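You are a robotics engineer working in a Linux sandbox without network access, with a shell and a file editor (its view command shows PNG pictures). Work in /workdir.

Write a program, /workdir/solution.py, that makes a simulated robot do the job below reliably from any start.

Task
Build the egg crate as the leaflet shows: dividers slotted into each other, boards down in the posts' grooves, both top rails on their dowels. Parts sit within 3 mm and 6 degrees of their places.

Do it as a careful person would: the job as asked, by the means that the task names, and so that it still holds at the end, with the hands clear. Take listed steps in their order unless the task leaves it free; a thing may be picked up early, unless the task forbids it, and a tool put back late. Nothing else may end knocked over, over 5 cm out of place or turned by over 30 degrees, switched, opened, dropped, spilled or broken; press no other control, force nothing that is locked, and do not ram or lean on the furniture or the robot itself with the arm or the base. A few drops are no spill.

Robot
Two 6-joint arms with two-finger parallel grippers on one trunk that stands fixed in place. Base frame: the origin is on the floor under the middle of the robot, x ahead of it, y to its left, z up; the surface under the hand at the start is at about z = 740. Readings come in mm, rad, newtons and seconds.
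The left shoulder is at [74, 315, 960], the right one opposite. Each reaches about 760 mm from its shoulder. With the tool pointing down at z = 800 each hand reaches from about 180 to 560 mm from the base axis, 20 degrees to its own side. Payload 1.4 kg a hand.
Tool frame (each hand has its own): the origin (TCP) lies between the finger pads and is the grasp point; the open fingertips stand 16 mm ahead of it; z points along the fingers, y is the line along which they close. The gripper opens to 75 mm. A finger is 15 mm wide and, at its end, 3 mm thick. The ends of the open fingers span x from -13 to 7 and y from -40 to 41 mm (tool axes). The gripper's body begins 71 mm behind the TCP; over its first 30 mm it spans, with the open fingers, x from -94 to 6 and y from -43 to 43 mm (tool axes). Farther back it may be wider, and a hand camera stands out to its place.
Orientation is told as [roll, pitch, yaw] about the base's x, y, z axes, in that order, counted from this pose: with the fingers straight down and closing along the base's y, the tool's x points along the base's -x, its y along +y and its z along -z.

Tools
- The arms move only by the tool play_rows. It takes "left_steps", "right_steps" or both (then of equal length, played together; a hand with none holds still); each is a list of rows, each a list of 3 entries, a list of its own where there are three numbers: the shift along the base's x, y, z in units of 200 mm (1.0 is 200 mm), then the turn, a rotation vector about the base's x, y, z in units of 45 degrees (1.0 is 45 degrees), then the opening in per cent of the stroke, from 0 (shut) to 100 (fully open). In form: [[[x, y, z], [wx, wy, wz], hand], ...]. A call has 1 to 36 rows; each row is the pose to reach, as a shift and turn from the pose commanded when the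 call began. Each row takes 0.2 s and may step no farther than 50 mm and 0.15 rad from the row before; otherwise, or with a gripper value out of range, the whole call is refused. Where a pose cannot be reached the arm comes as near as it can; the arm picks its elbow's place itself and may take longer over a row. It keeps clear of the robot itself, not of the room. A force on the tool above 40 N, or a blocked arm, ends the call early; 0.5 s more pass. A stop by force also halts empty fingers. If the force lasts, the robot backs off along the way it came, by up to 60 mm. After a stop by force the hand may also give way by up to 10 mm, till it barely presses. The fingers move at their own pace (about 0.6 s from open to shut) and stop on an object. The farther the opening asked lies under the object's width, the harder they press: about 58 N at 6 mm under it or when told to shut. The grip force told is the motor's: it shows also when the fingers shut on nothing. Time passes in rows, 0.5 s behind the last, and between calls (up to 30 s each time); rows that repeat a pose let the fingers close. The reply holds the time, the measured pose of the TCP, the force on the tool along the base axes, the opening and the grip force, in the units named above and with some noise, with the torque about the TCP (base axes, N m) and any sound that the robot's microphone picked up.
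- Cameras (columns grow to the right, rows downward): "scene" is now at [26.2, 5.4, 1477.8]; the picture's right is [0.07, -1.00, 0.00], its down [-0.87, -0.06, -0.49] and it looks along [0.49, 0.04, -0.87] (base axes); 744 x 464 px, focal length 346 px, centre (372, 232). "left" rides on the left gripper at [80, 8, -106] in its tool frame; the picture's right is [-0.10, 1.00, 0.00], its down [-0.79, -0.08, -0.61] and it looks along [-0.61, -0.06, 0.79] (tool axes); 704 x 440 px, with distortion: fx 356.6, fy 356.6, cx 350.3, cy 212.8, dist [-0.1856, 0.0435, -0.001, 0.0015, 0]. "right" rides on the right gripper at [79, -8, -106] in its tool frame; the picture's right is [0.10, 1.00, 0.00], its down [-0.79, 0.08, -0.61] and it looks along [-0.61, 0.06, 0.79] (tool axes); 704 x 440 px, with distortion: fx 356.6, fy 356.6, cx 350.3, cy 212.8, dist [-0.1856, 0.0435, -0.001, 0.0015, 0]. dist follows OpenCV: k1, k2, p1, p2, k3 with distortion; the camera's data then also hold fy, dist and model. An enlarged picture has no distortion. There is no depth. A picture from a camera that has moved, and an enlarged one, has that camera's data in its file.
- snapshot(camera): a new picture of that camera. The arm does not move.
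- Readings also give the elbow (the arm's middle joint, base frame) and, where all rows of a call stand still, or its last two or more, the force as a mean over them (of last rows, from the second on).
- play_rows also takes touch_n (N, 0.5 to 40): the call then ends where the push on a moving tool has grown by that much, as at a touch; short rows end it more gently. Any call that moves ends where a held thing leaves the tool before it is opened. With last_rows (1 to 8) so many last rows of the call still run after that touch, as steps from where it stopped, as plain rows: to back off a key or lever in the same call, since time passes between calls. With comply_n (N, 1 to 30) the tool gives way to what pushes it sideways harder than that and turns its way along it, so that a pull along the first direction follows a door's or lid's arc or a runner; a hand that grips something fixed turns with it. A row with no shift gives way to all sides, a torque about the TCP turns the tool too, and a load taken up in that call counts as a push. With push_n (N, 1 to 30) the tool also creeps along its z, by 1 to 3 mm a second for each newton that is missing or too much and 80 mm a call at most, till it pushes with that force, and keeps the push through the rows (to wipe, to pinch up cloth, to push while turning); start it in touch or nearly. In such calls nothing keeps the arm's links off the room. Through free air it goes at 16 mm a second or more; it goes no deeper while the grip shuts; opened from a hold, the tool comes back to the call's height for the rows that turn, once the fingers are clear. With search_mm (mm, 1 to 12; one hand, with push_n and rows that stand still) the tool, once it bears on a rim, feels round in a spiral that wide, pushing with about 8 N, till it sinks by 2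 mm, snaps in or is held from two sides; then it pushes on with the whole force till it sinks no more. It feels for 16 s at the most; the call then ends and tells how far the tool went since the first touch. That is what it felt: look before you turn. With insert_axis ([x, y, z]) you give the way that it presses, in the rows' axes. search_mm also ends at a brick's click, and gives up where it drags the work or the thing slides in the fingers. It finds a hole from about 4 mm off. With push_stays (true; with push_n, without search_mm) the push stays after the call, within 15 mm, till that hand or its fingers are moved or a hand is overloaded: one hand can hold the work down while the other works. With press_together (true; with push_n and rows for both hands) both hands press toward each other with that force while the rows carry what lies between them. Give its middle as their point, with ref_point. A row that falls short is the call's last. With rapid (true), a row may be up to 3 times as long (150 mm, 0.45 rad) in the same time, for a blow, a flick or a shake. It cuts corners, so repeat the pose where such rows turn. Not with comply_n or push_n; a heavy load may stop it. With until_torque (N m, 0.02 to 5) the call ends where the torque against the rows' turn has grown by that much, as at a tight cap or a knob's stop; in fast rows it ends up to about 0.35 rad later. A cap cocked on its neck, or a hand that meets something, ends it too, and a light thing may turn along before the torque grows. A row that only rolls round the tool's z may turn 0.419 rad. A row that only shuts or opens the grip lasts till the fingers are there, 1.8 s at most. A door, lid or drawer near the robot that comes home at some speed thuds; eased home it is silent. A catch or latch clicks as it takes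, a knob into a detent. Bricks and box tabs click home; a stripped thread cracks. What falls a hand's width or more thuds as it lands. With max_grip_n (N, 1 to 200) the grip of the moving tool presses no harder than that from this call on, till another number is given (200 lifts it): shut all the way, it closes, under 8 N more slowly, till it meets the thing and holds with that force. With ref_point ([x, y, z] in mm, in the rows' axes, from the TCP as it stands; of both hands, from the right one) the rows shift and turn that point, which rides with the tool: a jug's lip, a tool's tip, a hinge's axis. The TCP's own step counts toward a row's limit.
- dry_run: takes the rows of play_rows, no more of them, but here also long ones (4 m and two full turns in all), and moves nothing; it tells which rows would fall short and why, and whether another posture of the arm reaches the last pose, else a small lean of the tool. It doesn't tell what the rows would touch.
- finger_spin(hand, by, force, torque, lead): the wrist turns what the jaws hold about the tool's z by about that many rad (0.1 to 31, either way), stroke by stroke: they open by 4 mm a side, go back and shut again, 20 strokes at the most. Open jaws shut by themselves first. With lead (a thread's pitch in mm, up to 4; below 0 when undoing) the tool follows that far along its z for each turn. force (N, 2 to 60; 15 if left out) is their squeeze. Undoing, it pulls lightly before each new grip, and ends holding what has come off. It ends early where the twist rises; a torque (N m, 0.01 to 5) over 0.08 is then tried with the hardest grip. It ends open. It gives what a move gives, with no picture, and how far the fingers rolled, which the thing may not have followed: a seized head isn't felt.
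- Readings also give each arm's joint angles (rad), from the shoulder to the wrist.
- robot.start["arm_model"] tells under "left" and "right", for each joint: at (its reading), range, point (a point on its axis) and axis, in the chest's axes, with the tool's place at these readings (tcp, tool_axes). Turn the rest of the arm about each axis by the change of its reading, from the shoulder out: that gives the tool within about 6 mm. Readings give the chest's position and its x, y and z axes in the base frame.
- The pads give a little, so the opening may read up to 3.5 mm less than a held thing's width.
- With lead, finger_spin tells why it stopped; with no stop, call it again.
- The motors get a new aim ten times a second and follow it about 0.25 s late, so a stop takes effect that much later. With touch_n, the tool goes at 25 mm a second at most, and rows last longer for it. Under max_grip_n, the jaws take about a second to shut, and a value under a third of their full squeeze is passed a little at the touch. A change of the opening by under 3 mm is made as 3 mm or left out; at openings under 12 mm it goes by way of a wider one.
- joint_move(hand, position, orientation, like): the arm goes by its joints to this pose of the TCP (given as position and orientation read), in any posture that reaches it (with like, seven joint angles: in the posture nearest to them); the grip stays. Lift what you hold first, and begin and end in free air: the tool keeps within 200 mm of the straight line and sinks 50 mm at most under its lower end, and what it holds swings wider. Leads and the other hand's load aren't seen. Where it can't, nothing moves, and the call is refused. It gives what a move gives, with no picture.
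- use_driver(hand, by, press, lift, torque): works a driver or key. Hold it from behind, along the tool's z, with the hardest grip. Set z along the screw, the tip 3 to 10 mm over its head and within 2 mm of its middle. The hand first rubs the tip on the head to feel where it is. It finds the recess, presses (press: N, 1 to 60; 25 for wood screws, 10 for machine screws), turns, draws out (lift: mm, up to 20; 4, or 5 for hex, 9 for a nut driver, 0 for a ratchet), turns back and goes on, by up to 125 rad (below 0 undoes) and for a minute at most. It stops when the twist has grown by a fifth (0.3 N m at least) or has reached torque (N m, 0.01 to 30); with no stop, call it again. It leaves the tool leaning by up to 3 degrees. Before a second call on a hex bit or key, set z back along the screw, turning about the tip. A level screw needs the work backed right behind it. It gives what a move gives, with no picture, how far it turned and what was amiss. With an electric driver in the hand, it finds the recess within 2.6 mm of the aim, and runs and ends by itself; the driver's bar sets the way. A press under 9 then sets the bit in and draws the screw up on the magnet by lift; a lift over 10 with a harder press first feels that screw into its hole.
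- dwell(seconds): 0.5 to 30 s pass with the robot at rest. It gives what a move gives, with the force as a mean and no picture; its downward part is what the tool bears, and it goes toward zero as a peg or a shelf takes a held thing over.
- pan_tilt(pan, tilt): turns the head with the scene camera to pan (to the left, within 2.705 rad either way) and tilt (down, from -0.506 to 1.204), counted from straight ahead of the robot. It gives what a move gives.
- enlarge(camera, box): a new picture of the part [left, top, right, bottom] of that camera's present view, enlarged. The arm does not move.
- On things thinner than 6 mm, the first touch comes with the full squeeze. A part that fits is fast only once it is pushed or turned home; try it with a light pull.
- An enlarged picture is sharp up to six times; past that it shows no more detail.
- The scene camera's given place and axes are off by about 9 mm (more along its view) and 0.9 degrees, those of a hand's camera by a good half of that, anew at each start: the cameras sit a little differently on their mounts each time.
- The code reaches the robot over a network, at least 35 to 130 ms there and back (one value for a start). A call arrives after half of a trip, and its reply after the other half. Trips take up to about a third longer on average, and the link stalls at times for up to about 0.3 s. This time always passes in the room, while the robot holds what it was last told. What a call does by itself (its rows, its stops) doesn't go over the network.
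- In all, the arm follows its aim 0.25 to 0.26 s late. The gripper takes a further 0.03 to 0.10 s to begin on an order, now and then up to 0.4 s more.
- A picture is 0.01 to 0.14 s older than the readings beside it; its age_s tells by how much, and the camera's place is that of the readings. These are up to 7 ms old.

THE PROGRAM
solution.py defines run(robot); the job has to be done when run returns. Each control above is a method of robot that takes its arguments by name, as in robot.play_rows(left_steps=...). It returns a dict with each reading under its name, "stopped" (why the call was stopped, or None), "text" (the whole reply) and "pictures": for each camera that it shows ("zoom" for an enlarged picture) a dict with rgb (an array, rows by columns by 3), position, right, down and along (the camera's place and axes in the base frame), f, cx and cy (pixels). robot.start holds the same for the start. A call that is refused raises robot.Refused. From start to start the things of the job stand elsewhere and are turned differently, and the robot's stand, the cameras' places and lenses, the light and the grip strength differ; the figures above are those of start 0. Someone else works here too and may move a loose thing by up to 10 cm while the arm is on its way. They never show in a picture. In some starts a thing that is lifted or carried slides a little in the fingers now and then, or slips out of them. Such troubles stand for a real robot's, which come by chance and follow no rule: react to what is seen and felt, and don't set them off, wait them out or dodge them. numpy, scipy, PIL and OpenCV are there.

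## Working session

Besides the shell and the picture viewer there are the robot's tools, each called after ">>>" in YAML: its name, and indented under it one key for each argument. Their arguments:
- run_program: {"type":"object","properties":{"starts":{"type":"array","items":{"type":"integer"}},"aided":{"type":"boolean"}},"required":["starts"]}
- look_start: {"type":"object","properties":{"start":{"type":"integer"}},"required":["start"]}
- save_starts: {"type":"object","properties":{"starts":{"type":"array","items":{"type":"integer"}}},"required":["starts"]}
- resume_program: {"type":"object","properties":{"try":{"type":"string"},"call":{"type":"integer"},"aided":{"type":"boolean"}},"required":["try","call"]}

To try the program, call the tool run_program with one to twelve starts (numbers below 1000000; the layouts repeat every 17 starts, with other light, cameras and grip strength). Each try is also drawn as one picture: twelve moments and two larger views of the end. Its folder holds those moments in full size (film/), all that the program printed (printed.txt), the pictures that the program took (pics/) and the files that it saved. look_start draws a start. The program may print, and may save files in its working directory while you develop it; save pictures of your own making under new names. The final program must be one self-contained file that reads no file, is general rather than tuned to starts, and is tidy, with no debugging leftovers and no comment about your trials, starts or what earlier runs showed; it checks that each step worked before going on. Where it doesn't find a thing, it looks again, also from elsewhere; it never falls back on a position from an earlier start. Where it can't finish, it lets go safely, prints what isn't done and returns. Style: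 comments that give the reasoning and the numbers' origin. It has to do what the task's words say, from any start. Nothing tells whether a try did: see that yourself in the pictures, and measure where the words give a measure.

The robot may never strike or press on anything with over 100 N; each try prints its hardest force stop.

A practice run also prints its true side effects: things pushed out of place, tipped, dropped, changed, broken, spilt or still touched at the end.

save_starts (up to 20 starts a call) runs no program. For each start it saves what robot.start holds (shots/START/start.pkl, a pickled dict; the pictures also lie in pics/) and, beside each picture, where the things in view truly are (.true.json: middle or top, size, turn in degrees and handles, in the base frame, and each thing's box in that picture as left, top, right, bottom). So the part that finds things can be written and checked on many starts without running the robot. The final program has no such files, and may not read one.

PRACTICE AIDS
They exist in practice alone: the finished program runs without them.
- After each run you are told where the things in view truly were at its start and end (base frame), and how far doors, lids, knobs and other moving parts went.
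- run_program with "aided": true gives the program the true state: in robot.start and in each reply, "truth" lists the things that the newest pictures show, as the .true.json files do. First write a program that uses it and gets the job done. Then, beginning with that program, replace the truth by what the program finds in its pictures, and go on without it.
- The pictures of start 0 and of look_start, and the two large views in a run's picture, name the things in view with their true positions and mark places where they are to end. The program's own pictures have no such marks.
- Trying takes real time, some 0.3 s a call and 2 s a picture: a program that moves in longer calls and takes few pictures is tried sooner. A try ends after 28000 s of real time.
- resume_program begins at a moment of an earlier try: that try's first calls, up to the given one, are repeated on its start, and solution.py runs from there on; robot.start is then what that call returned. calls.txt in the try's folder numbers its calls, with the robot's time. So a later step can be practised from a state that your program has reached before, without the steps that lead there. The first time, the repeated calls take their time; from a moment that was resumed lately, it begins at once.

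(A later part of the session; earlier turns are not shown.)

```bash
cd /workdir && head -c 29000 src/60*
```

```text
# ----------------------------------------------------------------------------
# Planning: grasps, the order of the parts, where the work should lie, and the arms' ways
# ----------------------------------------------------------------------------
NEVER = 1000.0  # the cost of what cannot be done
MARGIN = 7.0  # between each open finger and the part
HANDOVER_COST, HANDOVER_WAY = 8.0, 80.0  # as against a poor hold; the straight way in and out of each hand
HAND_TURNS = np.array([rot(EZ * heading * DEG) @ rot(EX * lean * DEG) @ rot(-EY * tilt * DEG) @ DOWN
                       for heading in range(0, 360, 20) for lean in range(-60, 61, 20) for tilt in range(-20, 61, 20)])


@cache
def grasp_pose(height, depth, heading, tilt):
    """The tool with its lowest corner depth under a height, and the pads' ends about the z axis."""
    back = (TIP - 6) * np.sin(tilt) * np.array([np.cos(heading), np.sin(heading), 0])
    return tool_pose(EZ * (height + TIP * np.cos(tilt) + 7 * abs(np.sin(tilt)) - depth) - back, heading, tilt)


class Grasps:
    """Tool poses in a thing's axes, each with the width gripped, the opening before that, its depth and a cost.

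    hold is square to the faces; take may slant off them to reach farther, and the pads then square the thing up."""

    def __init__(self, *columns):
        self.columns = self.hold, self.take, self.width, self.opening, self.depth, self.cost = columns

    def __getitem__(self, which):
        return Grasps(*(column[which] for column in self.columns))

    def square(self):
        return self[np.abs(self.take - self.hold).max((1, 2)) < 1e-6]


def grasps_at(spots, leans=(0,), skews=(0,), tilts=(-15, -8, 0, 8, 15, 22, 29, 35, 40, 45, 50)):
    """A spot is (frame, height, width, depth, cost): the pads close along the frame's y on what stands there."""
    rows = []
    for (frame, height, width, depth, cost), lean, skew in product(spots, leans, skews):
        # At the height of a thing, a tilted finger is up to 30 mm wide.
        opening = round((width + 30 * abs(np.sin(skew * DEG))) / np.cos(skew * DEG) + 2 * MARGIN)
        rise = abs(np.sin(lean * DEG))
        if skew and opening > STROKE or rise * width > height / 2:
            continue
        # The lean tips the thing over a lower edge, which leaves the low finger no deeper.
        slant = pose(EZ * rise * opening / 2, rot(EZ * skew * DEG) @ rot(EX * lean * DEG))
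        for heading, tilt in product((0, np.pi), tilts):
            hold = grasp_pose(height, depth, heading, tilt * DEG)
            rows.append((frame @ hold, frame @ slant @ hold, width, min(opening, STROKE), depth,
                         cost + (tilt / 40) ** 2 + abs(lean) ** 0.5 + abs(skew) / 10))
    return Grasps(*(np.array(column) for column in zip(*rows)))


def part_grasps(kind, offsets, depth, leans=(0,)):
    """Off the middle, the weight turns a part in the pads, and one end of it is less well guided."""
    return grasps_at([(flat(x, 0, 0, axis), kind.size[2], kind.size[1], depth, (x / 50) ** 2)
                      for x in offsets for axis in ((0, QUARTER) if kind is POST else (0,))], leans)


@cache
def pinches(kind):
    """Every way to get hold of a part, however it lies; those for building are only a few of them."""
    spots = []
    for R in SQUARE_TURNS[SQUARE_TURNS[:, :, 0].sum(1) > 0]:
        length, width, height = np.abs(R.T) @ kind.size
        offsets = np.linspace(-1, 1, 2 * int(length / 50) + 1) * max(length / 2 - 12, 0)
        # On a thin board the fingertips go right down to the table.
        for x, depth in product(offsets if width <= BOARD_HEIGHT else (), (min(height + 0.5, 11), 18)):
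            spots.append((kind.middle @ pose(R=R) @ pose((x, 0, -height / 2)), height, width, depth,
                          (x / 60) ** 2 + (18 - depth) / 8))
    return grasps_at(spots, (0, -7, 7, -14, 14) if kind is RAIL else (0,), (0, -15, 15, -35, 35),
                     (-45, -30, -15, 0, 15, 30, 45, 55))


# The offsets keep the fingers off the slots and the dividers that cross. The ribs let a board lean by 5 degrees.
GRASPS = {LONG: part_grasps(LONG, (-26, 26), 22),
          CROSS: part_grasps(CROSS, (-7, 0, 7), 18, (0, -3, 3)),
          POST: part_grasps(POST, (0,), 26),
          SIDE: part_grasps(SIDE, (-26, 0, 26), 19),
          END: part_grasps(END, (-13, 0, 13), 20, (0, -3, 3)),
          RAIL: part_grasps(RAIL, (-55, -28, 0, 28, 55), 10.5, (0, -7, 7, -14, 14)),
          # The floor is dragged by a pair of clips, a stand by an empty pair of ribs.
          FLOOR: grasps_at([(flat(a * CLIP_X, b * CLIP_Y, 0, axis), CLIP_HEIGHT, width, 7.5, cost)
                            for a, b in SIGNS for axis, width, cost in ((0, 14, 0), (QUARTER, 24, 0.5))])}
GRASPS.update({rack: grasps_at([(flat(x, T[1, 3], 0), 22, kind.size[1] + 17.4, 11, (x / 30) ** 2 + abs(T[1, 3]) / 80)
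                                for kind, T in rack.stock for x in (-30, 0, 30)]) for rack in RACKS[:2]})
# How far above its place a part first meets what guides it.
ENTRY = {LONG: CLIP_HEIGHT, CROSS: DIVIDER_HEIGHT, POST: TENON, SIDE: POST_HEIGHT + DOWEL, END: POST_HEIGHT + DOWEL,
         RAIL: DOWEL}
# Half the distance between the two points at which a part meets its guides, and what it meets there.
SPAN = {LONG: CLIP_X, CROSS: CLIP_Y, POST: 7, SIDE: SIDE.size[0] / 2, END: END.size[0] / 2, RAIL: POST_Y}
MATES = {LONG: FLOOR, CROSS: LONG, POST: FLOOR, SIDE: POST, END: POST, RAIL: POST}


class Gate:
    """A rim that a part passes at a height over its place; slack is how far off it may be, along and across.

    With end 1 or -1 only that end passes it, and the part dips by so much towards its end 1."""

    def __init__(self, kind, height, slack, end=0, dip=0.0, along=0.0):
        self.height, self.slack = height, slack
        self.ends = [(end + 1) // 2] if end else [0, 1]
        self.pose = pose((along, 0, height + end * dip), rot(EY * dip / SPAN[kind]))


def gates(kind, first):
    """The gates of a kind of part from the top down, the floor's face last. The chamfers take about 1.5 mm."""
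    if kind in (SIDE, END):
        # The dowels leave 2 mm at either end, the grooves 0.5 mm without a chamfer that way. So one corner
        # goes in first, well inside its groove, and then lies against its post while the other follows.
        return [Gate(kind, POST_HEIGHT + DOWEL, (0.8, 1)), Gate(kind, POST_HEIGHT, (0.8, 0.5), 1, 3.25, -1.5),
                Gate(kind, POST_HEIGHT, (0.8, 0.6), -1, 3.25, 1), Gate(kind, 0, None)]
    if kind is CROSS:
        # Two dividers meet at their edges, and again where the edges reach the slots' ends. Until they
        # are tied, the long ones lean by up to 10 degrees, each its own way: they are caught one by one.
        level = DIVIDER_HEIGHT - SLOT_DEPTH
        slots = [Gate(kind, level, (0.6, 1), end, 3.75 * first) for end in ((1, -1) if first else (0,))]
        return [Gate(kind, DIVIDER_HEIGHT, (0.9, 0.5)), *slots, Gate(kind, 0, (1.5, 0.6))]
    if kind is LONG:
        return [Gate(kind, CLIP_HEIGHT, (1.5, 0.5)), Gate(kind, 0, (1, 3))]
    return [Gate(kind, ENTRY[kind], (0.45, 0.45)), Gate(kind, 0, None)]


def turns(kind):
    """The ways round that a part may go into a place."""
    return [np.eye(4)] if kind is POST else [np.eye(4), flat(0, 0, 0, np.pi)]


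def reach_cost(arm, tools, rise, spare=2 * DEG):
    """Grows as a joint nears its limit, at the tool poses or that much above them, and on the other arm's side."""
    room = np.minimum(*(headroom(joints_for(arm.shoulder, shifted(tools, EZ * z)) - arm.errors[:6]) for z in (0, rise)))
    across = np.maximum(-arm.side * tools[..., 1, 3] / 90 - 1, 0)
    return np.where(room > spare, 2 * np.maximum(1 - room / (25 * DEG), 0) ** 2 + across ** 2, NEVER)


def gap_cost(gap):
    return np.where(gap > 2, 3 * np.maximum(1 - gap / 12, 0) ** 2, NEVER)


def hand_gaps(tools, openings, bodies, which=True):
    """The open gripper's clearance from the table and the bodies at each tool pose (at those in which only)."""
    gaps = np.full(len(tools), 30.0)
    for opening in np.unique(openings):
        some = (openings == opening) & which
        if some.any():
            gaps[some] = clearance(carried(tools[some], gripper_balls(opening)), bodies, table=TABLE - 2)
    return gaps


def apart(balls, others):
    """The smallest gap between two sets of balls."""
    return (cdist(balls[:, :3], others[:, :3]) - balls[:, 3:] - others[:, 3]).min()


def oddness(kind, hold):
    """How unlike the grasps for building a hold is; 8 mm or 12 degrees from the nearest one count as 1."""
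    D = inv(hold) @ GRASPS[kind].hold
    turn = np.linalg.norm(rotvec(D[:, :3, :3]), axis=1)
    return ((np.linalg.norm(D[:, :3, 3], axis=1) / 8) ** 2 + (turn / (12 * DEG)) ** 2).min()


def slide_path(start, goal, timing=1.0):
    """Poses from start to goal on the table; the turn comes early for a timing under 1 and late for one over it."""
    turn = wrap(yaw_of(goal) - yaw_of(start))
    return np.array([flat(*(start[:3, 3] + s * (goal - start)[:3, 3]), yaw_of(start) + turn * s ** timing)
                     for s in np.linspace(0, 1, 13)])


def footprint(thing, family):
    """The outlines of a thing and of all that rides on it, in its own axes."""
    return np.vstack([carried(inv(thing.world) @ part.world, outline_balls(part, 20)) for part in family])


class Move:
    """Which arm takes which part, by which grasp, and where to."""

    def __init__(self, arm, part, grasp, place=None):
        self.arm, self.part, self.grasp, self.place = arm, part, grasp, place


def cheapest_of(options):
    """Of (cost, anything) the one with the lowest cost; None in place of what cannot be done."""
    return min([(NEVER, None), *options], key=lambda option: option[0])


class Planner(Bench):
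    def loose(self, kind):
        return [t for t in self.things if t.kind is kind and t.place is None]

    def vacant(self, kind):
        taken = [t.place[:3, 3] for t in self.things if t.kind is kind and t.place is not None]
        return [place for place in kind.places if not any(np.allclose(place[:3, 3], p) for p in taken)]

    def free_arms(self):
        return [arm for arm in self.arms if arm.held is None]

    def way_in(self, kind):
        return gates(kind, len(self.vacant(kind)) == len(kind.places))

    def entered(self, part):
        """The vacant place between whose guides a part stands, if any."""
        for place, turn in product(self.vacant(part.kind), turns(part.kind)):
            off = twist_between(self.floor.world @ place @ turn, part.world)
            if (np.abs(off) < spread((8, 6, ENTRY[part.kind] - 2), 15)).all():
                return place @ turn
        return None

    # -- parts
    def next_move(self, parts):
        """The first move of the cheapest order for these parts of one kind; None if none of them is in reach."""
        kind = parts[0].kind
        grasps, places = GRASPS[kind], self.vacant(kind)
        ghosts = [Frame(place, kind.shape, self.floor) for place in places]
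        others = [t for t in self.things if t not in parts] + [self.trunk]

        def costs(tools, rise, own, peers):
            """By arm and grasp for the reach and the room at the last tools; by peer, should it stand there."""
            reach = np.array([reach_cost(arm, tools, rise).max(0) for arm in self.arms])
            gaps = [hand_gaps(tools[-1], grasps.opening, bodies, reach.min(0) < NEVER)
                    for bodies in [others] + [[peer] * (peer is not own) for peer in peers]]
            return reach + gap_cost(gaps[0]), gap_cost(np.array(gaps[1:]))

        way = np.array([gate.pose for gate in self.way_in(kind)])[:, None]
        picks = [costs(part.world @ grasps.take[None], 20, part, parts) for part in parts]
        puts = [[costs(ghost.world @ turn @ way @ grasps.hold, 8, ghost, ghosts) for turn in turns(kind)]
                for ghost in ghosts]

        @cache
        def cheapest(waiting, empty):
            options = [(NEVER * len(empty), None)]
            filled = [j for j in range(len(places)) if j not in empty]
            # The middle cross divider goes first: it ties the long ones together with the least leverage.
            for j, i in product(empty[:1] if kind is CROSS else empty, waiting):
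                pick = grasps.cost + picks[i][0] + picks[i][1][list(waiting)].max(0)
                rest = cheapest(tuple(k for k in waiting if k != i), tuple(k for k in empty if k != j))[0]
                for turn, (put, blocked) in zip(turns(kind), puts[j]):
                    total = pick + put + blocked[filled].max(0, initial=0)
                    a, g = np.unravel_index(total.argmin(), total.shape)
                    if total[a, g] < NEVER:
                        options.append((total[a, g] + rest, Move(self.arms[a], parts[i], grasps[g], places[j] @ turn)))
            return min(options, key=lambda option: option[0])

        return cheapest(tuple(range(len(parts))), tuple(range(len(places))))[1]

    def deliveries(self, arm, part, grasps, lenient=False):
        """The places that come next for a part, and by place and grasp the cost of putting it there."""
        kind = part.kind
        places = [place @ turn for place in self.vacant(kind)[:1 if kind is CROSS else None] for turn in turns(kind)]
        way, costs = np.array([gate.pose for gate in self.way_in(kind)])[:, None], []
        for place in places:
            tools = self.floor.world @ place @ way @ grasps.hold
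            cost = reach_cost(arm, tools, 8, (2 - 3 * lenient) * DEG).max(0)
            gaps = hand_gaps(tools[-1], grasps.opening, self.strangers(part) + [self.trunk], cost < NEVER)
            costs.append(cost + gap_cost(gaps + 4 * lenient))
        return places, np.array(costs)

    def pickings(self, part, count=6):
        """The cheapest few pinches of each free arm for a part as it lies, as (cost, move)."""
        grasps, around, options = pinches(part.kind), self.strangers(part) + [self.trunk], []
        tools = part.world @ grasps.take
        # The hand comes from above, and the pads can turn only what lies free under it.
        grasps, tools = grasps[tools[:, 2, 2] < -0.45], tools[tools[:, 2, 2] < -0.45]
        for arm in self.free_arms():
            cost = grasps.cost + reach_cost(arm, tools, 20) + 3 * (1 + tools[:, 2, 2])
            found = []
            for some in np.array_split(np.argsort(cost)[:(cost < NEVER).sum()], 20):
                # The fingertips may touch what the part lies on.
                gaps = hand_gaps(tools[some] @ pose(-EZ * 4), grasps.opening[some], around)
                for g, gap in zip(some[gaps > 2], gaps[gaps > 2]):
                    held = tools[g] @ inv(grasps.hold[g])
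                    rising = carried(np.array([shifted(held, EZ * z) for z in (6, 40, 80)]), outline_balls(part))
                    cost[g] += gap_cost(gap) + 6 * (clearance(rising, around, table=0).min() < 0)
                    found.append((cost[g], Move(arm, part, grasps[g])))
                if len(found) > 10 * count:
                    break
            options += sorted(found, key=lambda option: option[0])[:count]
        return options

    def fetch(self, part):
        """A move for a part that no grasp for building reaches: some pinch, to be followed by a handover if need be."""
        options = []
        for cost, move in self.pickings(part):
            direct = self.deliveries(move.arm, part, move.grasp[None])[1].min() + oddness(part.kind, move.grasp.hold)
            options.append((cost + min(direct, self.handover(move.arm, part, move.grasp)[0]), move))
        return cheapest_of(options)[1]

    def handover(self, giver, part, grasp):
        """(cost, move) for the other hand to take over a part in the air; the move's place is in the room."""
        taker, grasps, options = giver.partner, GRASPS[part.kind].square(), []
        hold, opening = grasp.hold, grasp.opening
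        backs = np.array([pose(-EZ * back) for back in (0, 30, HANDOVER_WAY)])
        mine = np.vstack(carried(hold @ backs, gripper_balls(opening)))
        gaps = np.array([apart(mine, np.vstack(carried(T @ backs, gripper_balls(o))))
                         for T, o in zip(grasps.hold, grasps.opening)])
        # Each hand may be 5 mm off in a posture that no picture has shown yet.
        worth = grasps.cost + gap_cost((gaps - 8) / 2) + self.deliveries(taker, part, grasps)[1].min(0)
        grasps, worth = grasps[worth < NEVER], worth[worth < NEVER]

        def strain(arm, tools):
            return sum(reach_cost(arm, tools @ back, 0) for back in backs[::2]) + 6 * (1 + tools[..., 2, 2]) ** 2

        poses = np.array([pose((x, y, 925), R) for x in (330, 400, 470) for y in (-70, 0, 70)
                          for R in HAND_TURNS @ hold[:3, :3].T]) @ inv(part.kind.middle)
        # Should the part fall, it had better not be near the table's edge.
        own = strain(giver, poses @ hold) + 5 * np.maximum(1 - on_grid(self.open_table, poses[:, :3, 3]) / 100, 0)
        poses, own = poses[own < NEVER], own[own < NEVER]
        total = own[:, None] + worth + strain(taker, poses[:, None] @ grasps.hold)
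        for k, g in zip(*np.unravel_index(np.argsort(total, axis=None)[:150:3], total.shape)):
            hands, limbs = zip(*[(carried(T, gripper_balls(o)), arm_balls(arm.links(arm.solve(T)))) for arm, T, o in (
                (giver, poses[k] @ hold, opening), (taker, poses[k] @ grasps.hold[g], grasps.opening[g]))])
            everything = np.vstack([*hands, carried(poses[k], outline_balls(part))])
            gap = min(clearance(everything, self.strangers(part) + [self.trunk], enough=50),
                      apart(limbs[0], np.vstack([hands[1], limbs[1]])), apart(limbs[1], hands[0]))
            options.append((HANDOVER_COST + total[k, g] + gap_cost((gap - 20) / 2), Move(taker, part, grasps[g], poses[k])))
        return cheapest_of(options)

    def build_cost(self, floors):
        """What the rest of the job would cost in reach with the floor at each of these poses."""
        # The fingers need about 30 mm between the crate and the trunk.
        nearest = carried(floors, outline_balls(self.floor, 1e3))[..., 0].min(1)
        total, level = gap_cost(nearest - self.trunk.shape.boxes[0, 1, 0] - 30), pose(EZ * FLOOR_TOP)
        built = [Frame(level, FLOOR.shape)]
        for kind in LEAFLET:
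            grasps, parts, places = GRASPS[kind].square(), self.loose(kind), self.vacant(kind)
            table = np.full((len(parts), len(places), len(floors)), NEVER)
            for arm in self.arms:
                picks = np.reshape([reach_cost(arm, t.world @ grasps.hold, 20) for t in parts], (-1, len(grasps.hold)))
                # A part that is out of reach will be brought nearer.
                for pick, part in zip(picks, parts):
                    if pick.min() >= NEVER and part.world[1, 3] * arm.side > 0:
                        pick[:] = 0
                for (j, place), turn in product(enumerate(places if (picks < NEVER).any() else []), turns(kind)):
                    tools = place @ turn @ grasps.hold
                    cost = picks + grasps.cost + gap_cost(hand_gaps(level @ tools, grasps.opening, built))
                    some = np.flatnonzero(cost.min(0) < NEVER)
                    put = reach_cost(arm, floors[:, None] @ tools[some], ENTRY[kind] + 10)
                    table[:, j] = np.minimum(table[:, j], (cost[:, None, some] + put).min(2, initial=NEVER))
            total = total + np.min([sum((table[i, j] for j, i in enumerate(order)), np.zeros(len(floors)))
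                                    for order in permutations(range(len(parts)), len(places))], 0)
            built += [Frame(level @ place, kind.shape) for place in kind.places]
        return total

    # -- sliding the floor or a stand
    def room_for(self, thing, poses):
        """The gap that a thing at each pose leaves to the table's edge and to all that cannot be lifted away."""
        balls = carried(poses, footprint(thing, self.family(thing)))
        fixed = [t for t in self.strangers(thing) if t.parent is not None or t.kind not in LEAFLET]
        base = balls[:, balls[0, :, 2] < TABLE + 2, :3]
        return np.minimum(clearance(balls, fixed, table=0, enough=50), on_grid(self.open_table, base).min(1) + 5)

    def handle(self, thing, path):
        """The arm and the grasp that can follow the longest start of a path, and how many poses that is."""
        grasps, options = GRASPS[thing.kind], []
        tools = path[:, None] @ grasps.hold
        riders = [t for t in self.family(thing) if t is not thing]
        own = grasps.cost + gap_cost(hand_gaps(tools[0], grasps.opening, riders))
        around = [t for t in self.strangers(thing) if t.parent is not None or t.kind not in LEAFLET] + [self.trunk]
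        for arm in self.free_arms():
            cost = np.maximum.accumulate(reach_cost(arm, tools, 12) + own)
            for k in range(0, len(path), 2):
                cost[k:] += gap_cost(hand_gaps(tools[k], grasps.opening, around, cost[k] < NEVER) - 5) / 3
            count = (cost < NEVER / 3).sum(0)
            best = (cost[count - 1, np.arange(len(count))] - 1.5 * count + NEVER * (count == 0)).argmin()
            options.append((count[best], -cost[count[best] - 1, best], arm, best))
        count, _, arm, grasp = max(options, key=lambda option: option[:2])
        return arm, grasps[grasp], count

    def best_slide(self, thing, goals, worth):
        """The free path to the goal that is best by worth(goals), by its room and by the length of the way."""
        start = thing.world
        goals = np.concatenate([[start], goals])
        room = self.room_for(thing, goals)
        least = min(12, room[0] - 3)
        goals, room = goals[room > least], room[room > least]
        way = (np.linalg.norm((goals - start)[:, :2, 3], axis=1) / 150
               + np.abs(wrap(np.arctan2(goals[:, 1, 0], goals[:, 0, 0]) - yaw_of(start))) / (60 * DEG))
        cost = worth(goals) + 3 * np.maximum(1 - room / 45, 0) ** 2 + way + 2 * (way > 1e-6)
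        for k in np.argsort(cost)[:300]:
            if cost[k] >= NEVER:
                break
            if k == 0:
                return goals[:1]
            for timing in (1, 2.5, 0.4):
                path = slide_path(start, goals[k], timing)
                if self.room_for(thing, path).min() > least and self.handle(thing, path)[2] > 4:
                    return path
        raise Halt(f"there is no room to bring the {thing.name} within reach")

    def floor_slide(self):
        """Both arms have to reach all round the crate, which they do only between them and near the robot."""
        yaw = yaw_of(self.floor.world)
        goals = np.array([flat(x, y, FLOOR_TOP, yaw + wrap(a * DEG - yaw, np.pi)) for x in range(300, 521, 20)
                          for y in range(-80, 141, 20) for a in range(-105, 16, 15)])
        return self.best_slide(self.floor, goals, self.build_cost)

    def stand_slide(self, stand):
        grasps = [(inv(stand.world) @ t.world @ GRASPS[t.kind].hold, GRASPS[t.kind].cost)
                  for t in self.family(stand) if t is not stand]
        arm = self.left if stand.world[1, 3] > 0 else self.right
        goals = np.array([shifted(stand.world @ flat(0, 0, 0, a * DEG), (x, y, 0)) for x in range(-200, 1, 20)
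                          for y in range(-120, 121, 20) for a in (-30, -15, 0, 15, 30)])
        return self.best_slide(stand, goals, lambda poses: sum(
            (reach_cost(arm, poses[:, None] @ tools, 30) + 4 * cost).min(1) for tools, cost in grasps))

    def in_the_way(self, thing, path):
        swept = carried(path, footprint(thing, self.family(thing)))
        return [t for t in self.strangers(thing) if t.parent is None and t.kind in LEAFLET
                and clearance(swept, [t], table=0).min() < 18]

    def lay_aside(self, part, pickings, swept=()):
        """Of (cost, move) the best one, with a place on the table that is clear of the swept frames."""
        around = self.strangers(part) + [self.trunk]
        spots = np.array([flat(x, y, TABLE, a * DEG) for x in range(200, 541, 20) for y in range(-600, 601, 30)
                          for a in range(0, 360, 15)]) @ part.lying()
        balls = carried(spots, outline_balls(part, 30))
        edge = on_grid(self.open_table, balls[..., :3]).min(1)
        spots, balls, edge = spots[edge > 20], balls[edge > 20], edge[edge > 20]
        room = clearance(balls, around + list(swept), table=0, enough=70)
        # Out to the side it is in no one's way later; under the trunk it could not be lifted again.
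        worth = 3 * (1 - room / 70) ** 2 + 1.5 * (1 - np.minimum(edge / 60, 1)) - np.abs(spots[:, 1, 3]) / 300
        worth += np.linalg.norm((spots - part.world)[:, :2, 3], axis=1) / 400
        worth += NEVER * ((room < 25) | (balls[..., 0].min(1) < self.trunk.shape.boxes[0, 1, 0] + 15))
        options = []
        for cost, move in pickings:
            tools = spots @ move.grasp.hold
            total = cost + worth + reach_cost(move.arm, tools, 40)
            for k in np.argsort(total)[:5]:
                gap = clearance(carried(tools[k], gripper_balls(move.grasp.opening)), around, table=0)
                options.append((total[k] + gap_cost(gap - 8), Move(move.arm, part, move.grasp, spots[k])))
        cost, move = cheapest_of(options)
        if cost > NEVER / 2:
            raise Halt(f"there is no room to lay the {part.name} aside")
        return move

    # -- the arms' ways
    def body_balls(self, arm, q):
        frames = arm.links(q)
        hand = [gripper_balls(round(arm.width))]
        if arm.held:
            hand.append(carried(arm.held.local, outline_balls(arm.held)))
        return np.concatenate([carried(frames[6], np.vstack(hand)), arm_balls(frames)], -2)

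    def gaps(self, arm, path):
        """The clearance of an arm, with what it holds, from everything else at each set of joint angles."""
        balls = self.body_balls(arm, path)
        other = self.body_balls(arm.partner, arm.partner.q)
        return np.minimum(clearance(balls, self.strangers(arm.hand) + [self.trunk]), [apart(b, other) for b in balls])

    def ladder(self, arm, q, level):
        """The lack of room, and the joint angles, on the way straight up to a level; under the trunk it first steps out."""
        T, options = arm.links(q)[-1], []
        for out in (0, 30):
            rungs = np.vstack([q] + [drawn_in(arm.solve(shifted(T, (out, 0, z))))
                                     for z in np.arange(level - T[2, 3], 5, -20)[::-1]])
            gaps = self.gaps(arm, rungs)
            options.append((3 * (min(gaps[0], 8) - 2 - gaps.min()), rungs))
            if options[0][0] <= 0 or T[0, 3] > 280:
                break
        return min(options, key=lambda option: option[0])

    def route(self, arm, goal):
        """Three legs of joint angles: up, over everything at the lowest level that will do, and down."""
        options = []
        # A part that has fallen may stick up anywhere.
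        for level in range(940 if self.missing else 780, 1061, 20):
            lacks, (up, down) = zip(*(self.ladder(arm, q, level) for q in (arm.q, goal)))
            over = np.linspace(up[-1], down[-1], int(np.abs(down[-1] - up[-1]).max() / (3 * DEG)) + 3)
            options.append((max(25 - self.gaps(arm, over).min(), *lacks), [up[1:], over[1:], down[::-1][1:]]))
            if options[-1][0] <= 0:
                break
        short, legs = min(options, key=lambda option: option[0])
        if short > 15:
            raise Halt(f"the {arm.name} arm has no free way")
        return [leg for leg in legs if len(leg)]

    def best_view(self, arm, tools, liking):
        """(cost, joint angles) for the best of these tool poses to take a picture from."""
        q = arm.solve(tools)
        gaps = clearance(self.body_balls(arm, q), self.strangers(arm.hand) + [self.trunk])
        cost = reach_cost(arm, tools, 0) + gap_cost(gaps - 15) - liking
        return cost.min(), q[cost.argmin()]

    def lookout(self, arm):
        """Joint angles at which the idle hand's camera sees the crate from the side, out of the other's way.

        The fingers leave only the top of its picture clear, which looks nearly along the tool."""
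        azimuths, distances = np.array(list(product((90, 100, 110, 120), (290, 330)))).T
        tools = [tool_pose(apply(flat(*self.floor.world[:3, 3], away), (distance, 0, 250)), away + np.pi, 46 * DEG)
                 for away, distance in zip(arm.side * azimuths * DEG, distances)]
        return self.best_view(arm, np.array(tools), azimuths / 100 + distances / 200)[1]

    def overlook(self, spot, seen_along):
        """An arm and its joint angles for a picture of a spot, from another side than the pictures so far."""
        tools = np.array([tool_pose(spot, heading * DEG, tilt * DEG) @ pose(-EZ * 190 / np.cos(tilt * DEG))
            
```

```bash
cd /workdir && tail -c +29001 src/60*
```

```text
              for heading in range(0, 360, 30) for tilt in (0, 15, 30, 45)])
        novelty = 4 * np.minimum(cdist(tools[:, :3, 2], seen_along).min(1), 0.7) - 4 * (1 + tools[:, 2, 2])
        cost, q, arm = min(((*self.best_view(arm, tools, novelty), arm) for arm in self.free_arms()),
                           key=lambda option: option[0])
        return arm, q
```

```bash
cd /workdir && head -n 290 src/70*
```

```text
# ----------------------------------------------------------------------------
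# The job
# ----------------------------------------------------------------------------
# How far a part may sit off its place within its play: mm along, degrees about its axes.
PLAYS = {LONG: ((1.5, 0.3, 0.1), (0.7, 0.1, 0.2)), CROSS: ((0.7, 0.7, 0.15), (1, 0.15, 0.8)),
         POST: ((0.3, 0.3, 0.15), (0.6, 0.6, 2)), SIDE: ((0.5, 0.4, 0.15), (0.6, 0.1, 0.2)),
         END: ((0.5, 0.4, 0.15), (0.6, 0.1, 0.2)), RAIL: ((0.5, 0.5, 0.15), (0.5, 0.15, 0.3))}
HOVER = 3.5  # above a rim while lining up: the pulses scatter by about 1.5 mm in height


def gauge(frame, points, shift, turn_deg, drift=np.zeros(3)):
    """For Arm.settle: the errors of points and of the turn of a frame on the tool, in its axes and in tolerances.

    drift is the way that the points will go per mm of height, which is then no error."""
    R = frame[:3, :3]
    ways = (np.eye(3) - np.outer(drift * (1, 1, 0), EZ)) @ R.T / np.array(shift)[:, None]
    rows = [np.c_[ways, np.cross(point, ways)] for point in apply(frame, points)]
    return np.vstack(rows + [np.c_[np.zeros((3, 3)), R.T / np.array(turn_deg)[:, None] / DEG]])


class Job(Planner):
    def __init__(self, robot):
        super().__init__(robot)
        self.ready, self.work_place, self.slid = False, None, []
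        self.moves_left = 45  # 15 parts, and two more goes at each

    # -- getting about
    def travel(self, arm, goal):
        if not arm.in_step:
            arm.synchronise()
        try:
            legs = self.route(arm, drawn_in(goal))
        except Halt:
            if self.parked(arm.partner):
                raise
            self.park(arm.partner)
            legs = self.route(arm, drawn_in(goal))
        for leg in legs:
            if not arm.follow(leg):
                raise Halt(f"the {arm.name} arm met something on its way")

    def rest_angles(self, arm):
        """Out to the side, where the arm hides nothing from the head; a part is kept over the table."""
        x, y = (420, 440) if arm.held else (230, 520)
        return arm.solve(tool_pose((x, y * arm.side, 950), 50 * DEG * arm.side, 0))

    def parked(self, arm):
        return np.abs(arm.q - self.rest_angles(arm)).max() < 6 * DEG

    def park(self, arm):
        if not self.parked(arm):
            self.travel(arm, self.rest_angles(arm))

    def watch(self, arm):
        goal = self.lookout(arm)
        if np.abs(arm.q - goal).max() > 6 * DEG:
            self.travel(arm, goal)
            self.look([self.view(arm), self.view(None, corners(self.floor))], self.floor)

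    def prepare(self):
        for arm in self.arms:
            arm.synchronise()
            arm.follow([self.rest_angles(arm)])
        self.find_kit()
        for arm in self.arms:
            # Three unlike poses, high enough for the first 30 mm of error, bring that down to a few.
            for x, y, z, heading, tilt in ((280, 220, 960, -20, 0), (380, 400, 950, -75, 5), (370, 130, 930, 20, 12)):
                self.travel(arm, arm.solve(tool_pose((x, y * arm.side, z), heading * arm.side * DEG, tilt * DEG)))
                view = self.view(arm)
                if z == 960:
                    self.find_fingers(arm, [self.wide[arm.name], view])
                self.look([view])
            self.park(arm)
        self.ready = True

    def study(self, arm, thing, *more, aside=False):
        """Looks at a thing from a hand and, enlarged, from the head and perhaps from the other hand."""
        points = np.vstack([corners(t, 20) for t in (thing, thing.parent or thing, *more) if t.shape])
        views = [self.view(arm), self.view(None, points)]
        if aside:
            views.append(self.view(arm.partner, points))
        self.look(views, thing, *more)
        return views

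    # -- taking hold and letting go
    def grip(self, arm, thing, grasp, standoff=22):
        measure = gauge(np.eye(4), [(0, 0, TIP / 2)], (2, 0.8, 1.2), (1.2, 2, 1))

        def target(back):
            return thing.world @ grasp.take @ pose(-EZ * back)

        arm.open_to(grasp.opening)
        self.travel(arm, arm.solve(target(grasp.depth + standoff)))
        self.study(arm, thing)
        for back in [grasp.depth + short for short in (22, 5) if short < standoff] + [0]:
            arm.glide(target(back))
            arm.settle(target(back), measure / 2, 4)
            self.study(arm, thing)
        if arm.settle(target(0), measure, 6) > 3:
            self.study(arm, thing)
            if arm.settle(target(0), measure, 8) > 4:
                raise Halt(f"the fingers did not get round the {thing.name}")
        arm.open_to(0)
        # The pads give by up to 3.5 mm.
        if not max(grasp.width - 4.5, 1.2) < arm.width < grasp.width + 3:
            raise Halt(f"the fingers closed to {arm.width:.1f} mm on the {thing.name}")

    def seize(self, arm, part, grasp):
        """The pads square a gripped part up; within their plane it stays as it was, and may slide later."""
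        offset = twist_between(np.eye(4), inv(arm.hand.world) @ part.world @ grasp.take)
        part.parent, part.place, part.restless, arm.held = arm.hand, None, True, part
        part.local = nudge(np.eye(4), offset * (1, 0, 1, 0, 1, 0)) @ inv(grasp.hold)
        rocking = 0.4 if grasp.width < 30 else 2  # a board that is held by its edges can rock
        part.doubt = doubt((2, 0.5, 2), (rocking, 2, 0.4), grasp.hold)
        part.wander = doubt((2, 0.05, 2), (rocking / 8, 2, 0.05), grasp.hold)

    def holding(self, arm):
        """The grasp that an arm has by now on its part."""
        hold = inv(arm.held.local)
        return Grasps(hold, hold, *np.array([arm.width, min(round(arm.width) + 1 + 2 * MARGIN, STROKE), 20, 0]))

    def pick(self, move):
        arm, part = move.arm, move.part
        racks = [part.parent] if part.parent else []
        self.grip(arm, part, move.grasp)
        self.seize(arm, part, move.grasp)
        if self.entered(part) is None:
            self.lift(arm, 24)
        views = self.study(arm, part, *racks)
        if part.fallen:
            self.turn_to_fit(part, views)

    def let_go(self, arm):
        arm.play([arm.q] * 2)
        arm.held = None
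        arm.open_to(arm.width + 1 + 2 * MARGIN)

    def withdraw(self, arm, way=42):
        arm.follow(drawn_in(arm.line(arm.hand.world, arm.hand.world @ pose(-EZ * way))), 60)

    def put_down(self, arm, spot):
        """Lays the held part on the table."""
        part = arm.held
        self.travel(arm, arm.solve(shifted(spot, EZ * 16) @ inv(part.local)))
        self.study(arm, part)
        self.lower(arm, part, shifted(spot, -EZ))
        arm.play([arm.q] * 2)
        part.rest_on_table()
        self.let_go(arm)
        self.withdraw(arm)
        self.study(arm, part)

    def set_aside(self, arm):
        self.put_down(arm, self.lay_aside(arm.held, [(0, Move(arm, arm.held, self.holding(arm)))]).place)

    def clear_away(self, part, swept=()):
        move = self.lay_aside(part, self.pickings(part), swept)
        self.park(move.arm.partner)
        self.pick(move)
        self.put_down(move.arm, move.place)

    def hand_over(self, move):
        taker, giver, part = move.arm, move.arm.partner, move.part
        self.park(taker)
        self.travel(giver, giver.solve(move.place @ inv(part.local)))
        self.study(giver, part)
        self.grip(taker, part, move.grasp, HANDOVER_WAY - move.grasp.depth)
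        giver.held = None
        self.seize(taker, part, move.grasp)
        self.let_go(giver)
        self.withdraw(giver, HANDOVER_WAY)
        views = self.study(taker, part, aside=True)
        if part.fallen:
            self.turn_to_fit(part, views)

    # -- sliding the floor or a stand
    def drag(self, arm, thing, path):
        """Draws the gripped thing along a path, about 25 mm at a time, and looks where it has got to."""
        hold, lag = inv(thing.world) @ arm.hand.world, np.zeros(6)
        rim = apply(inv(thing.world), corners(thing))
        for i, goal in enumerate(path):
            if i + 1 < len(path) and np.abs(apply(goal, rim) - corners(thing)).max() < 20:
                continue
            aims = arm.line(arm.hand.world, goal @ hold)
            # About 3 N overcome the table's friction; a light lift keeps the hand from adding to it.
            pull = 3 * unit((goal @ hold - arm.hand.world)[:3, 3] * (1, 1, 0)) + EZ
            if not arm.follow(aims, 50, arm.pressing(pull, arm.hand.world[:3, 3]) + lag):
                raise Halt(f"the {thing.name} sticks")
            lag = np.clip(lag + 0.5 * (aims[-1] - arm.q), -3 * DEG, 3 * DEG)
            T = arm.hand.world @ inv(hold)
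            thing.local, thing.doubt = flat(*T[:2, 3], thing.local[2, 3], yaw_of(T)), sliding(4, 3)
            self.study(arm, thing)
            if np.abs(apply(goal, rim) - corners(thing)).max() > 30:
                raise Halt(f"the {thing.name} does not follow")

    def slide(self, thing, path):
        for part in self.in_the_way(thing, path):
            self.clear_away(part, [Frame(T, t.shape) for t in self.family(thing)
                                   for T in path[::2] @ inv(thing.world) @ t.world])
        while len(path) > 1:
            arm, grasp, count = self.handle(thing, path)
            if count < 2:
                raise Halt(f"the {thing.name} cannot be slid any farther")
            self.park(arm.partner)
            self.grip(arm, thing, grasp)
            self.drag(arm, thing, path[1:count])
            self.let_go(arm)
            self.withdraw(arm)
            self.study(arm, thing)
            path = path[count - 1:]

    # -- putting a part in
    def opening(self, kind, place, gate):
        """A gate over a place, in the room, shifted and turned with the parts that form its rim."""
        mates = [t for t in self.things if t.kind is MATES[kind] and t.place is not None]
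        offsets = np.zeros((2, 3))
        for i, end in enumerate((-SPAN[kind], SPAN[kind]) if mates and gate.height else ()):
            point = apply(place, (end, 0, min(gate.height, SLOT_DEPTH) if kind is CROSS else gate.height))
            mate = min(mates, key=lambda t: np.linalg.norm(t.place[:2, 3] - point[:2]))
            offsets[i] = (apply(mate.local @ inv(mate.place), point) - point) @ place[:3, :3]
        yaw = (offsets[1, 1] - offsets[0, 1]) / (2 * SPAN[kind])
        return self.floor.world @ place @ flat(offsets[gate.ends, 0].mean(), offsets[:, 1].mean(), 0, yaw) @ gate.pose

    def heights(self, part, goal):
        """How far the two guided points of a part are above where a pose has them."""
        ends = np.outer((-1, 1), EX * SPAN[part.kind])
        return (apply(part.world, ends) - apply(goal, ends))[:, 2]

    def passed(self, part, place, gate, depth, tries=0):
        """Whether the part is so far past a rim, or stands on the floor, where a divider has to be in its place too."""
        goal = self.opening(part.kind, place, gate)
        heights = self.heights(part, goal)[gate.ends]
        if gate.height:
            return heights.max() < -depth
        off = twist_between(goal, part.world)
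        stray = {LONG: abs(off[0]) / 2, CROSS: abs(off[1]) + abs(off[5]) * CLIP_Y}.get(part.kind, 0)
        # What a stiff hold keeps from the last millimetres drops home when it is let go.
        extra = (0, 0.2, 0.6, 2.5, 2.5)[tries]
        return heights.mean() < 1.2 + extra and heights.max() < 2 + extra and stray < 0.9 + 0.2 * tries

    def hover(self, arm, part, goal, gate):
        """The tool's pose just above a gate from which the shoulder's pitch alone takes the part through it.

        Joints break free at different moments, so a straight start strays by more than the chamfers take.
        Also gives the measure for settling there, and the part's rise per radian of that pitch."""
        q = arm.solve(shifted(goal, -EZ * 0.7) @ inv(part.local))
        swing = point_slopes(arm.links(q), goal[:3, 3])[0, :, 1]
        ends = np.outer((-1, 1), EX * SPAN[part.kind]) - EZ * TENON * (part.kind is POST)
        measure = gauge(part.local, ends, (*gate.slack, 1.3), (1.2, 1.5, 1.2), goal[:3, :3].T @ swing / swing[2])
        return arm.links(q + np.eye(6)[1] * (HOVER + 0.7) / swing[2])[-1], measure, swing[2]

    def lower(self, arm, part, goal, force=4.0):
        """Takes the held part down to a pose in short steps, pushing where its guides hold it back."""
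        for _ in range(8):
            start = self.heights(part, goal).mean()
            if start < 2:
                break
            step = shifted(goal, EZ * max(start - 16, 0) * (start > 20))
            arm.glide(step @ inv(part.local), 40)
            if self.heights(part, step).mean() > 3:
                arm.glide(step @ inv(part.local), 40, push=arm.pressing(-EZ * force, part.world[:3, 3]))
                arm.play([arm.q])
            if start - self.heights(part, goal).mean() < 1:
                break

    def press(self, arm, part, force):
        arm.play([arm.q + arm.pressing(-EZ * force, part.world[:3, 3])] * 2 + [arm.q])

    def swing(self, arm, part, goal, rise, depth):
        """Pitches the shoulder till the part is so far past a gate."""
        for _ in range(3):
            left = self.heights(part, goal).mean() + depth
            if left > 1:
                arm.pulse(-np.eye(6)[1] * left / rise)

    def thread(self, arm, part, place, way):
        """Looks, and deals with the first gate that the part has not passed. Tells whether it got through all."""
        tries, stage, patience, strained = [0] * len(way), 0, 0, 0
        while max(tries) < 4 and strained < 2:
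            self.study(arm, part, self.floor, aside=True)
            while stage and not self.passed(part, place, way[stage - 1], 0.3):
                stage -= 1
            while self.passed(part, place, way[stage], 2, tries[stage]):
                stage += 1
                if stage == len(way):
                    return True
            gate = way[stage]
            goal = self.opening(part.kind, place, gate)
            off = twist_between(goal, part.world)
            if (stage or off[2] < 0) and (np.abs(off[:2]).max() > 9 or np.abs(off[3:]).max() > 13 * DEG):
```

```bash
cd /workdir && tail -n +291 src/70*
```

```text
                return False
            if gate.slack is None:
                # Its guides take it home.
                self.lower(arm, part, goal, 3 + 2 * tries[stage])
                self.press(arm, part, 7 + 2 * tries[stage])
                tries[stage] += 1
                continue
            if not patience:
                # After two misses the pictures are not trusted to the half millimetre.
                dither = pose(self.rng.normal(size=3) * (0.8, 0.8, 0) * (tries[stage] > 1))
            above, measure, rise = self.hover(arm, part, goal @ dither, gate)
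            miss = twist_between(above, arm.hand.world)
            if np.abs(measure @ miss).max() > 1.15 + 0.2 * patience:
                if np.linalg.norm(miss[:3]) > 5:
                    self.lower(arm, part, shifted(above @ part.local, EZ * 4))
                    arm.glide(shifted(above, EZ * 1.5), 40)
                patience += 1
                strained += arm.settle(above, measure) > 3 or patience > 5
                continue
            self.swing(arm, part, goal, rise, 3 if gate.height else 0.5)
            if gate.height or tries[stage]:
                self.lower(arm, part, shifted(goal, -EZ * (4.5 if gate.height else 2)), 3 + tries[stage])
            tries[stage], patience, strained = tries[stage] + 1, 0, 0
        return False

    def lift(self, arm, height):
        """Straight up, in short steps: long ones stray enough to take the neighbours along."""
        start = arm.hand.world
        for z in np.linspace(0, height, int(height / 13) + 2)[1:]:
            arm.follow(drawn_in(arm.line(arm.hand.world, shifted(start, EZ * z))), 40)

    def insert(self, arm, part, place):
        """Up to three goes from above; a part that others rest on is only pushed down, never drawn out."""
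        kind, way = part.kind, self.way_in(part.kind)
        buried = any(t.place is not None and LEAFLET.index(t.kind) > LEAFLET.index(kind) for t in self.things)
        for _ in range(3):
            start = shifted(self.opening(kind, place, way[0]), EZ * 18)
            if self.entered(part) is None:
                self.travel(arm, arm.solve(start @ inv(part.local)))
            if self.thread(arm, part, place, way) or buried and self.entered(part) is not None:
                return
            self.lift(arm, max(-self.heights(part, start).min() - 6, 5))
            self.study(arm, part, self.floor, aside=True)
        raise Halt(f"the {part.name} does not go in")

    def seat(self, part):
        """Counts a part as built in if it sits well inside the task's 3 mm and 6 degrees of a place."""
        place, tied = self.entered(part), len(self.vacant(CROSS)) < len(CROSS.places)
        if place is not None:
            goal = self.floor.world @ place
            off = twist_between(goal, part.world)
            # Until a cross divider ties them, the long ones tip over in their clips at a breath.
            off[3] *= tied or part.kind is not LONG
            if np.linalg.norm(off[:3]) < 2.5 and np.linalg.norm(off[3:]) < 4.5 * DEG and self.heights(part, goal).max() < 3:
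                part.attach(self.floor)
                part.place, part.fallen, tied = place, False, tied or part.kind is CROSS
        for placed in (t for t in self.things if t.place is not None):
            placed.restless = placed.kind is LONG and not tied
            tipping = doubt(0, (5 * placed.restless, 0, 0), pose(EZ * 3.5))
            placed.doubt = placed.wander = doubt(*PLAYS[placed.kind]) + tipping

    def release(self, arm, part):
        """Lets go of a part in its place, and sees whether it stays."""
        arm.play([arm.q] * 2)
        part.attach(self.floor)
        part.doubt = part.wander = doubt(0.8, (5 if part.kind is LONG else 1, 0.7, 0.7))
        self.let_go(arm)
        self.study(arm, part, self.floor, aside=True)
        self.withdraw(arm)
        views = self.study(arm, part, self.floor, aside=True)
        if part.fallen and part.kind is POST:
            self.turn_to_fit(part, views, upright=True)
        self.seat(part)

    def deliver(self, arm, planned=None):
        """Builds in the held part, or passes it to the other hand if it cannot be built in as it is held."""
        part, place = arm.held, self.entered(arm.held)
        if place is None:
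            grasp = self.holding(arm)
            places, costs = self.deliveries(arm, part, grasp[None], lenient=True)
            costs = costs[:, 0] + oddness(part.kind, grasp.hold) - [3 * np.array_equal(p, planned) for p in places]
            if costs.min() > HANDOVER_COST:
                cost, move = self.handover(arm, part, grasp)
                if cost < min(costs.min(), NEVER):
                    return self.hand_over(move)
            if costs.min() > 40:
                return self.set_aside(arm)
            place = places[costs.argmin()]
        self.watch(arm.partner)
        self.insert(arm, part, place)
        self.release(arm, part)

    # -- the whole
    def advance(self, kind):
        """Does the next thing that is needed to build in a part of this kind."""
        for arm in self.arms:
            if arm.held:
                return self.deliver(arm) if arm.held.kind is kind else self.set_aside(arm)
        for part in self.family(self.floor)[1:]:
            if part.kind is not kind and part.place is None and self.entered(part) is None:
                return self.clear_away(part)
        parts = [t for t in self.loose(kind) if t.fallen or t.parent is self.floor][:1] or self.loose(kind)
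        move, stand = self.next_move(parts), parts[0].parent
        if move is None and stand and stand.kind in RACKS[:2] and all(stand is not s for s, _ in self.slid):
            self.slid.append((stand, self.stand_slide(stand)))
            return self.slide(*self.slid[-1])
        move = move or self.fetch(parts[0])
        if move is None:
            raise Halt(f"no {kind.name} is in reach")
        self.watch(move.arm.partner)
        self.pick(move)
        self.deliver(move.arm, move.place)

    def slide_back(self):
        stand, path = self.slid[-1]
        away = np.linalg.norm((path - stand.world)[:, :2, 3], axis=1)
        # If someone else has moved it since, it stays where they put it.
        if away.min() < 30:
            self.slide(stand, path[:away.argmin() + 1][::-1])
        self.slid.pop()

    def inspect(self):
        """With the hands clear, measures every part afresh from three sides."""
        for arm in self.arms:
            self.watch(arm)
        parts = self.family(self.floor)[1:]
        for part in parts:
            part.doubt = part.wander = doubt(0.7, 0.8)
        self.look([self.view(arm, corners(self.floor, 40)) for arm in (None, *self.arms)], self.floor)
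        for part in parts:
            count, share = support(self.marks, part)
            part.place = None
            if count > 30 and share < 0.3:
                self.lose(part)
            else:
                self.seat(part)

    def undone(self):
        return [kind for kind in LEAFLET if self.vacant(kind)]

    def build(self):
        while self.moves_left:
            self.moves_left -= 1
            while self.missing:
                self.find_fallen(self.missing[0])
            if self.work_place is None or np.abs(corners(self.floor) - self.work_place).max() > 40:
                self.slide(self.floor, self.floor_slide())
                self.work_place = corners(self.floor)
            if self.undone():
                self.advance(self.undone()[0])
            elif self.slid:
                self.slide_back()
            else:
                self.inspect()
                if not self.undone():
                    return

    # -- after trouble
    def get_clear(self):
        """Brings both hands out of the work; only a part that is truly held stays in the fingers."""
        reply = self.robot.dwell(seconds=1.0)
        for arm in self.arms:
            arm.read(reply)
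            if arm.has_lost():
                self.lose(arm.held)
                arm.held = None
        for arm in sorted(self.arms, key=lambda a: a.held is not None):
            if not arm.in_step:
                arm.synchronise()
            if arm.held is None and arm.grip == 0:
                self.let_go(arm)
            if arm.held is None and self.gaps(arm, arm.q[None])[0] < 20:
                self.withdraw(arm)
            elif arm.held and self.entered(arm.held) is not None:
                self.lift(arm, ENTRY[arm.held.kind] + 5)
        for arm in sorted(self.arms, key=lambda a: a.held is not None):
            self.park(arm)

    def recover(self, trouble):
        self.get_clear()
        for arm in self.arms:
            if arm.held:
                arm.held.doubt = arm.held.doubt + 20 * arm.held.wander
                self.study(arm, arm.held)
        self.take_stock(getattr(trouble, "thing", None))

    def find_fallen(self, part):
        """Looks for a missing part from the head, and then with a hand from one side after another."""
        kind, last, chart = part.kind, part.world, height_chart(self.things)
        for arm in self.arms:
            self.park(arm)
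        clues = [self.clues(self.view(), kind)]
        for reach in (80, 80, 160, 300):
            part.local, _ = locate(kind, clues, chart, last, reach, self.rng)
            spot = (part.world @ kind.middle)[:3, 3]
            views = [self.view(None, spot + box_points(np.full(3, -110), np.full(3, 110), 1e3) * (1, 1, 0.3))]
            arm, goal = self.overlook(spot, [c.view.camera.world[:3, 2] for c in clues])
            arm.open_to(STROKE)
            self.travel(arm, goal)
            views.append(self.view(arm))
            with suppress(Changed):
                self.look(views[::-1])
            views[1].camera = Frame(arm.camera.world)
            clues += [self.clues(view, kind) for view in views]
            part.local, score = locate(kind, clues[1:], chart, last, reach, self.rng)
            self.turn_to_fit(part, views)
            marks, _ = fit(views, [part], self.things + [part, self.trunk], {part: doubt(2, 2, kind.middle)}, (2, 1))
            count, share = support(marks)
            if score > 0.5 and count > 40 and share > 0.5:
                self.adopt(part)
                return self.seat(part)
            self.park(arm)
        raise Halt(f"the {part.name} could not be found")

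    def finish(self):
        """Lets go of whatever is still held, takes the hands away and tells what is left."""
        for step in (self.get_clear, *[lambda a=arm: self.set_aside(a) for arm in self.arms if arm.held], self.get_clear):
            with suppress(Halt, ValueError, self.robot.Refused):
                step()
        left = [f"{len(self.vacant(kind))} {kind.name}" for kind in self.undone()]
        print("Not built in: " + ", ".join(left) if left else "The crate is built.")


def run(robot):
    job, trouble = Job(robot), None
    for _ in range(14):
        try:
            if not job.ready:
                job.prepare()
            elif trouble:
                job.recover(trouble)
            job.build()
            break
        except (Halt, ValueError, robot.Refused) as why:
            print("Trouble:", why)
            trouble = why
    job.finish()
```

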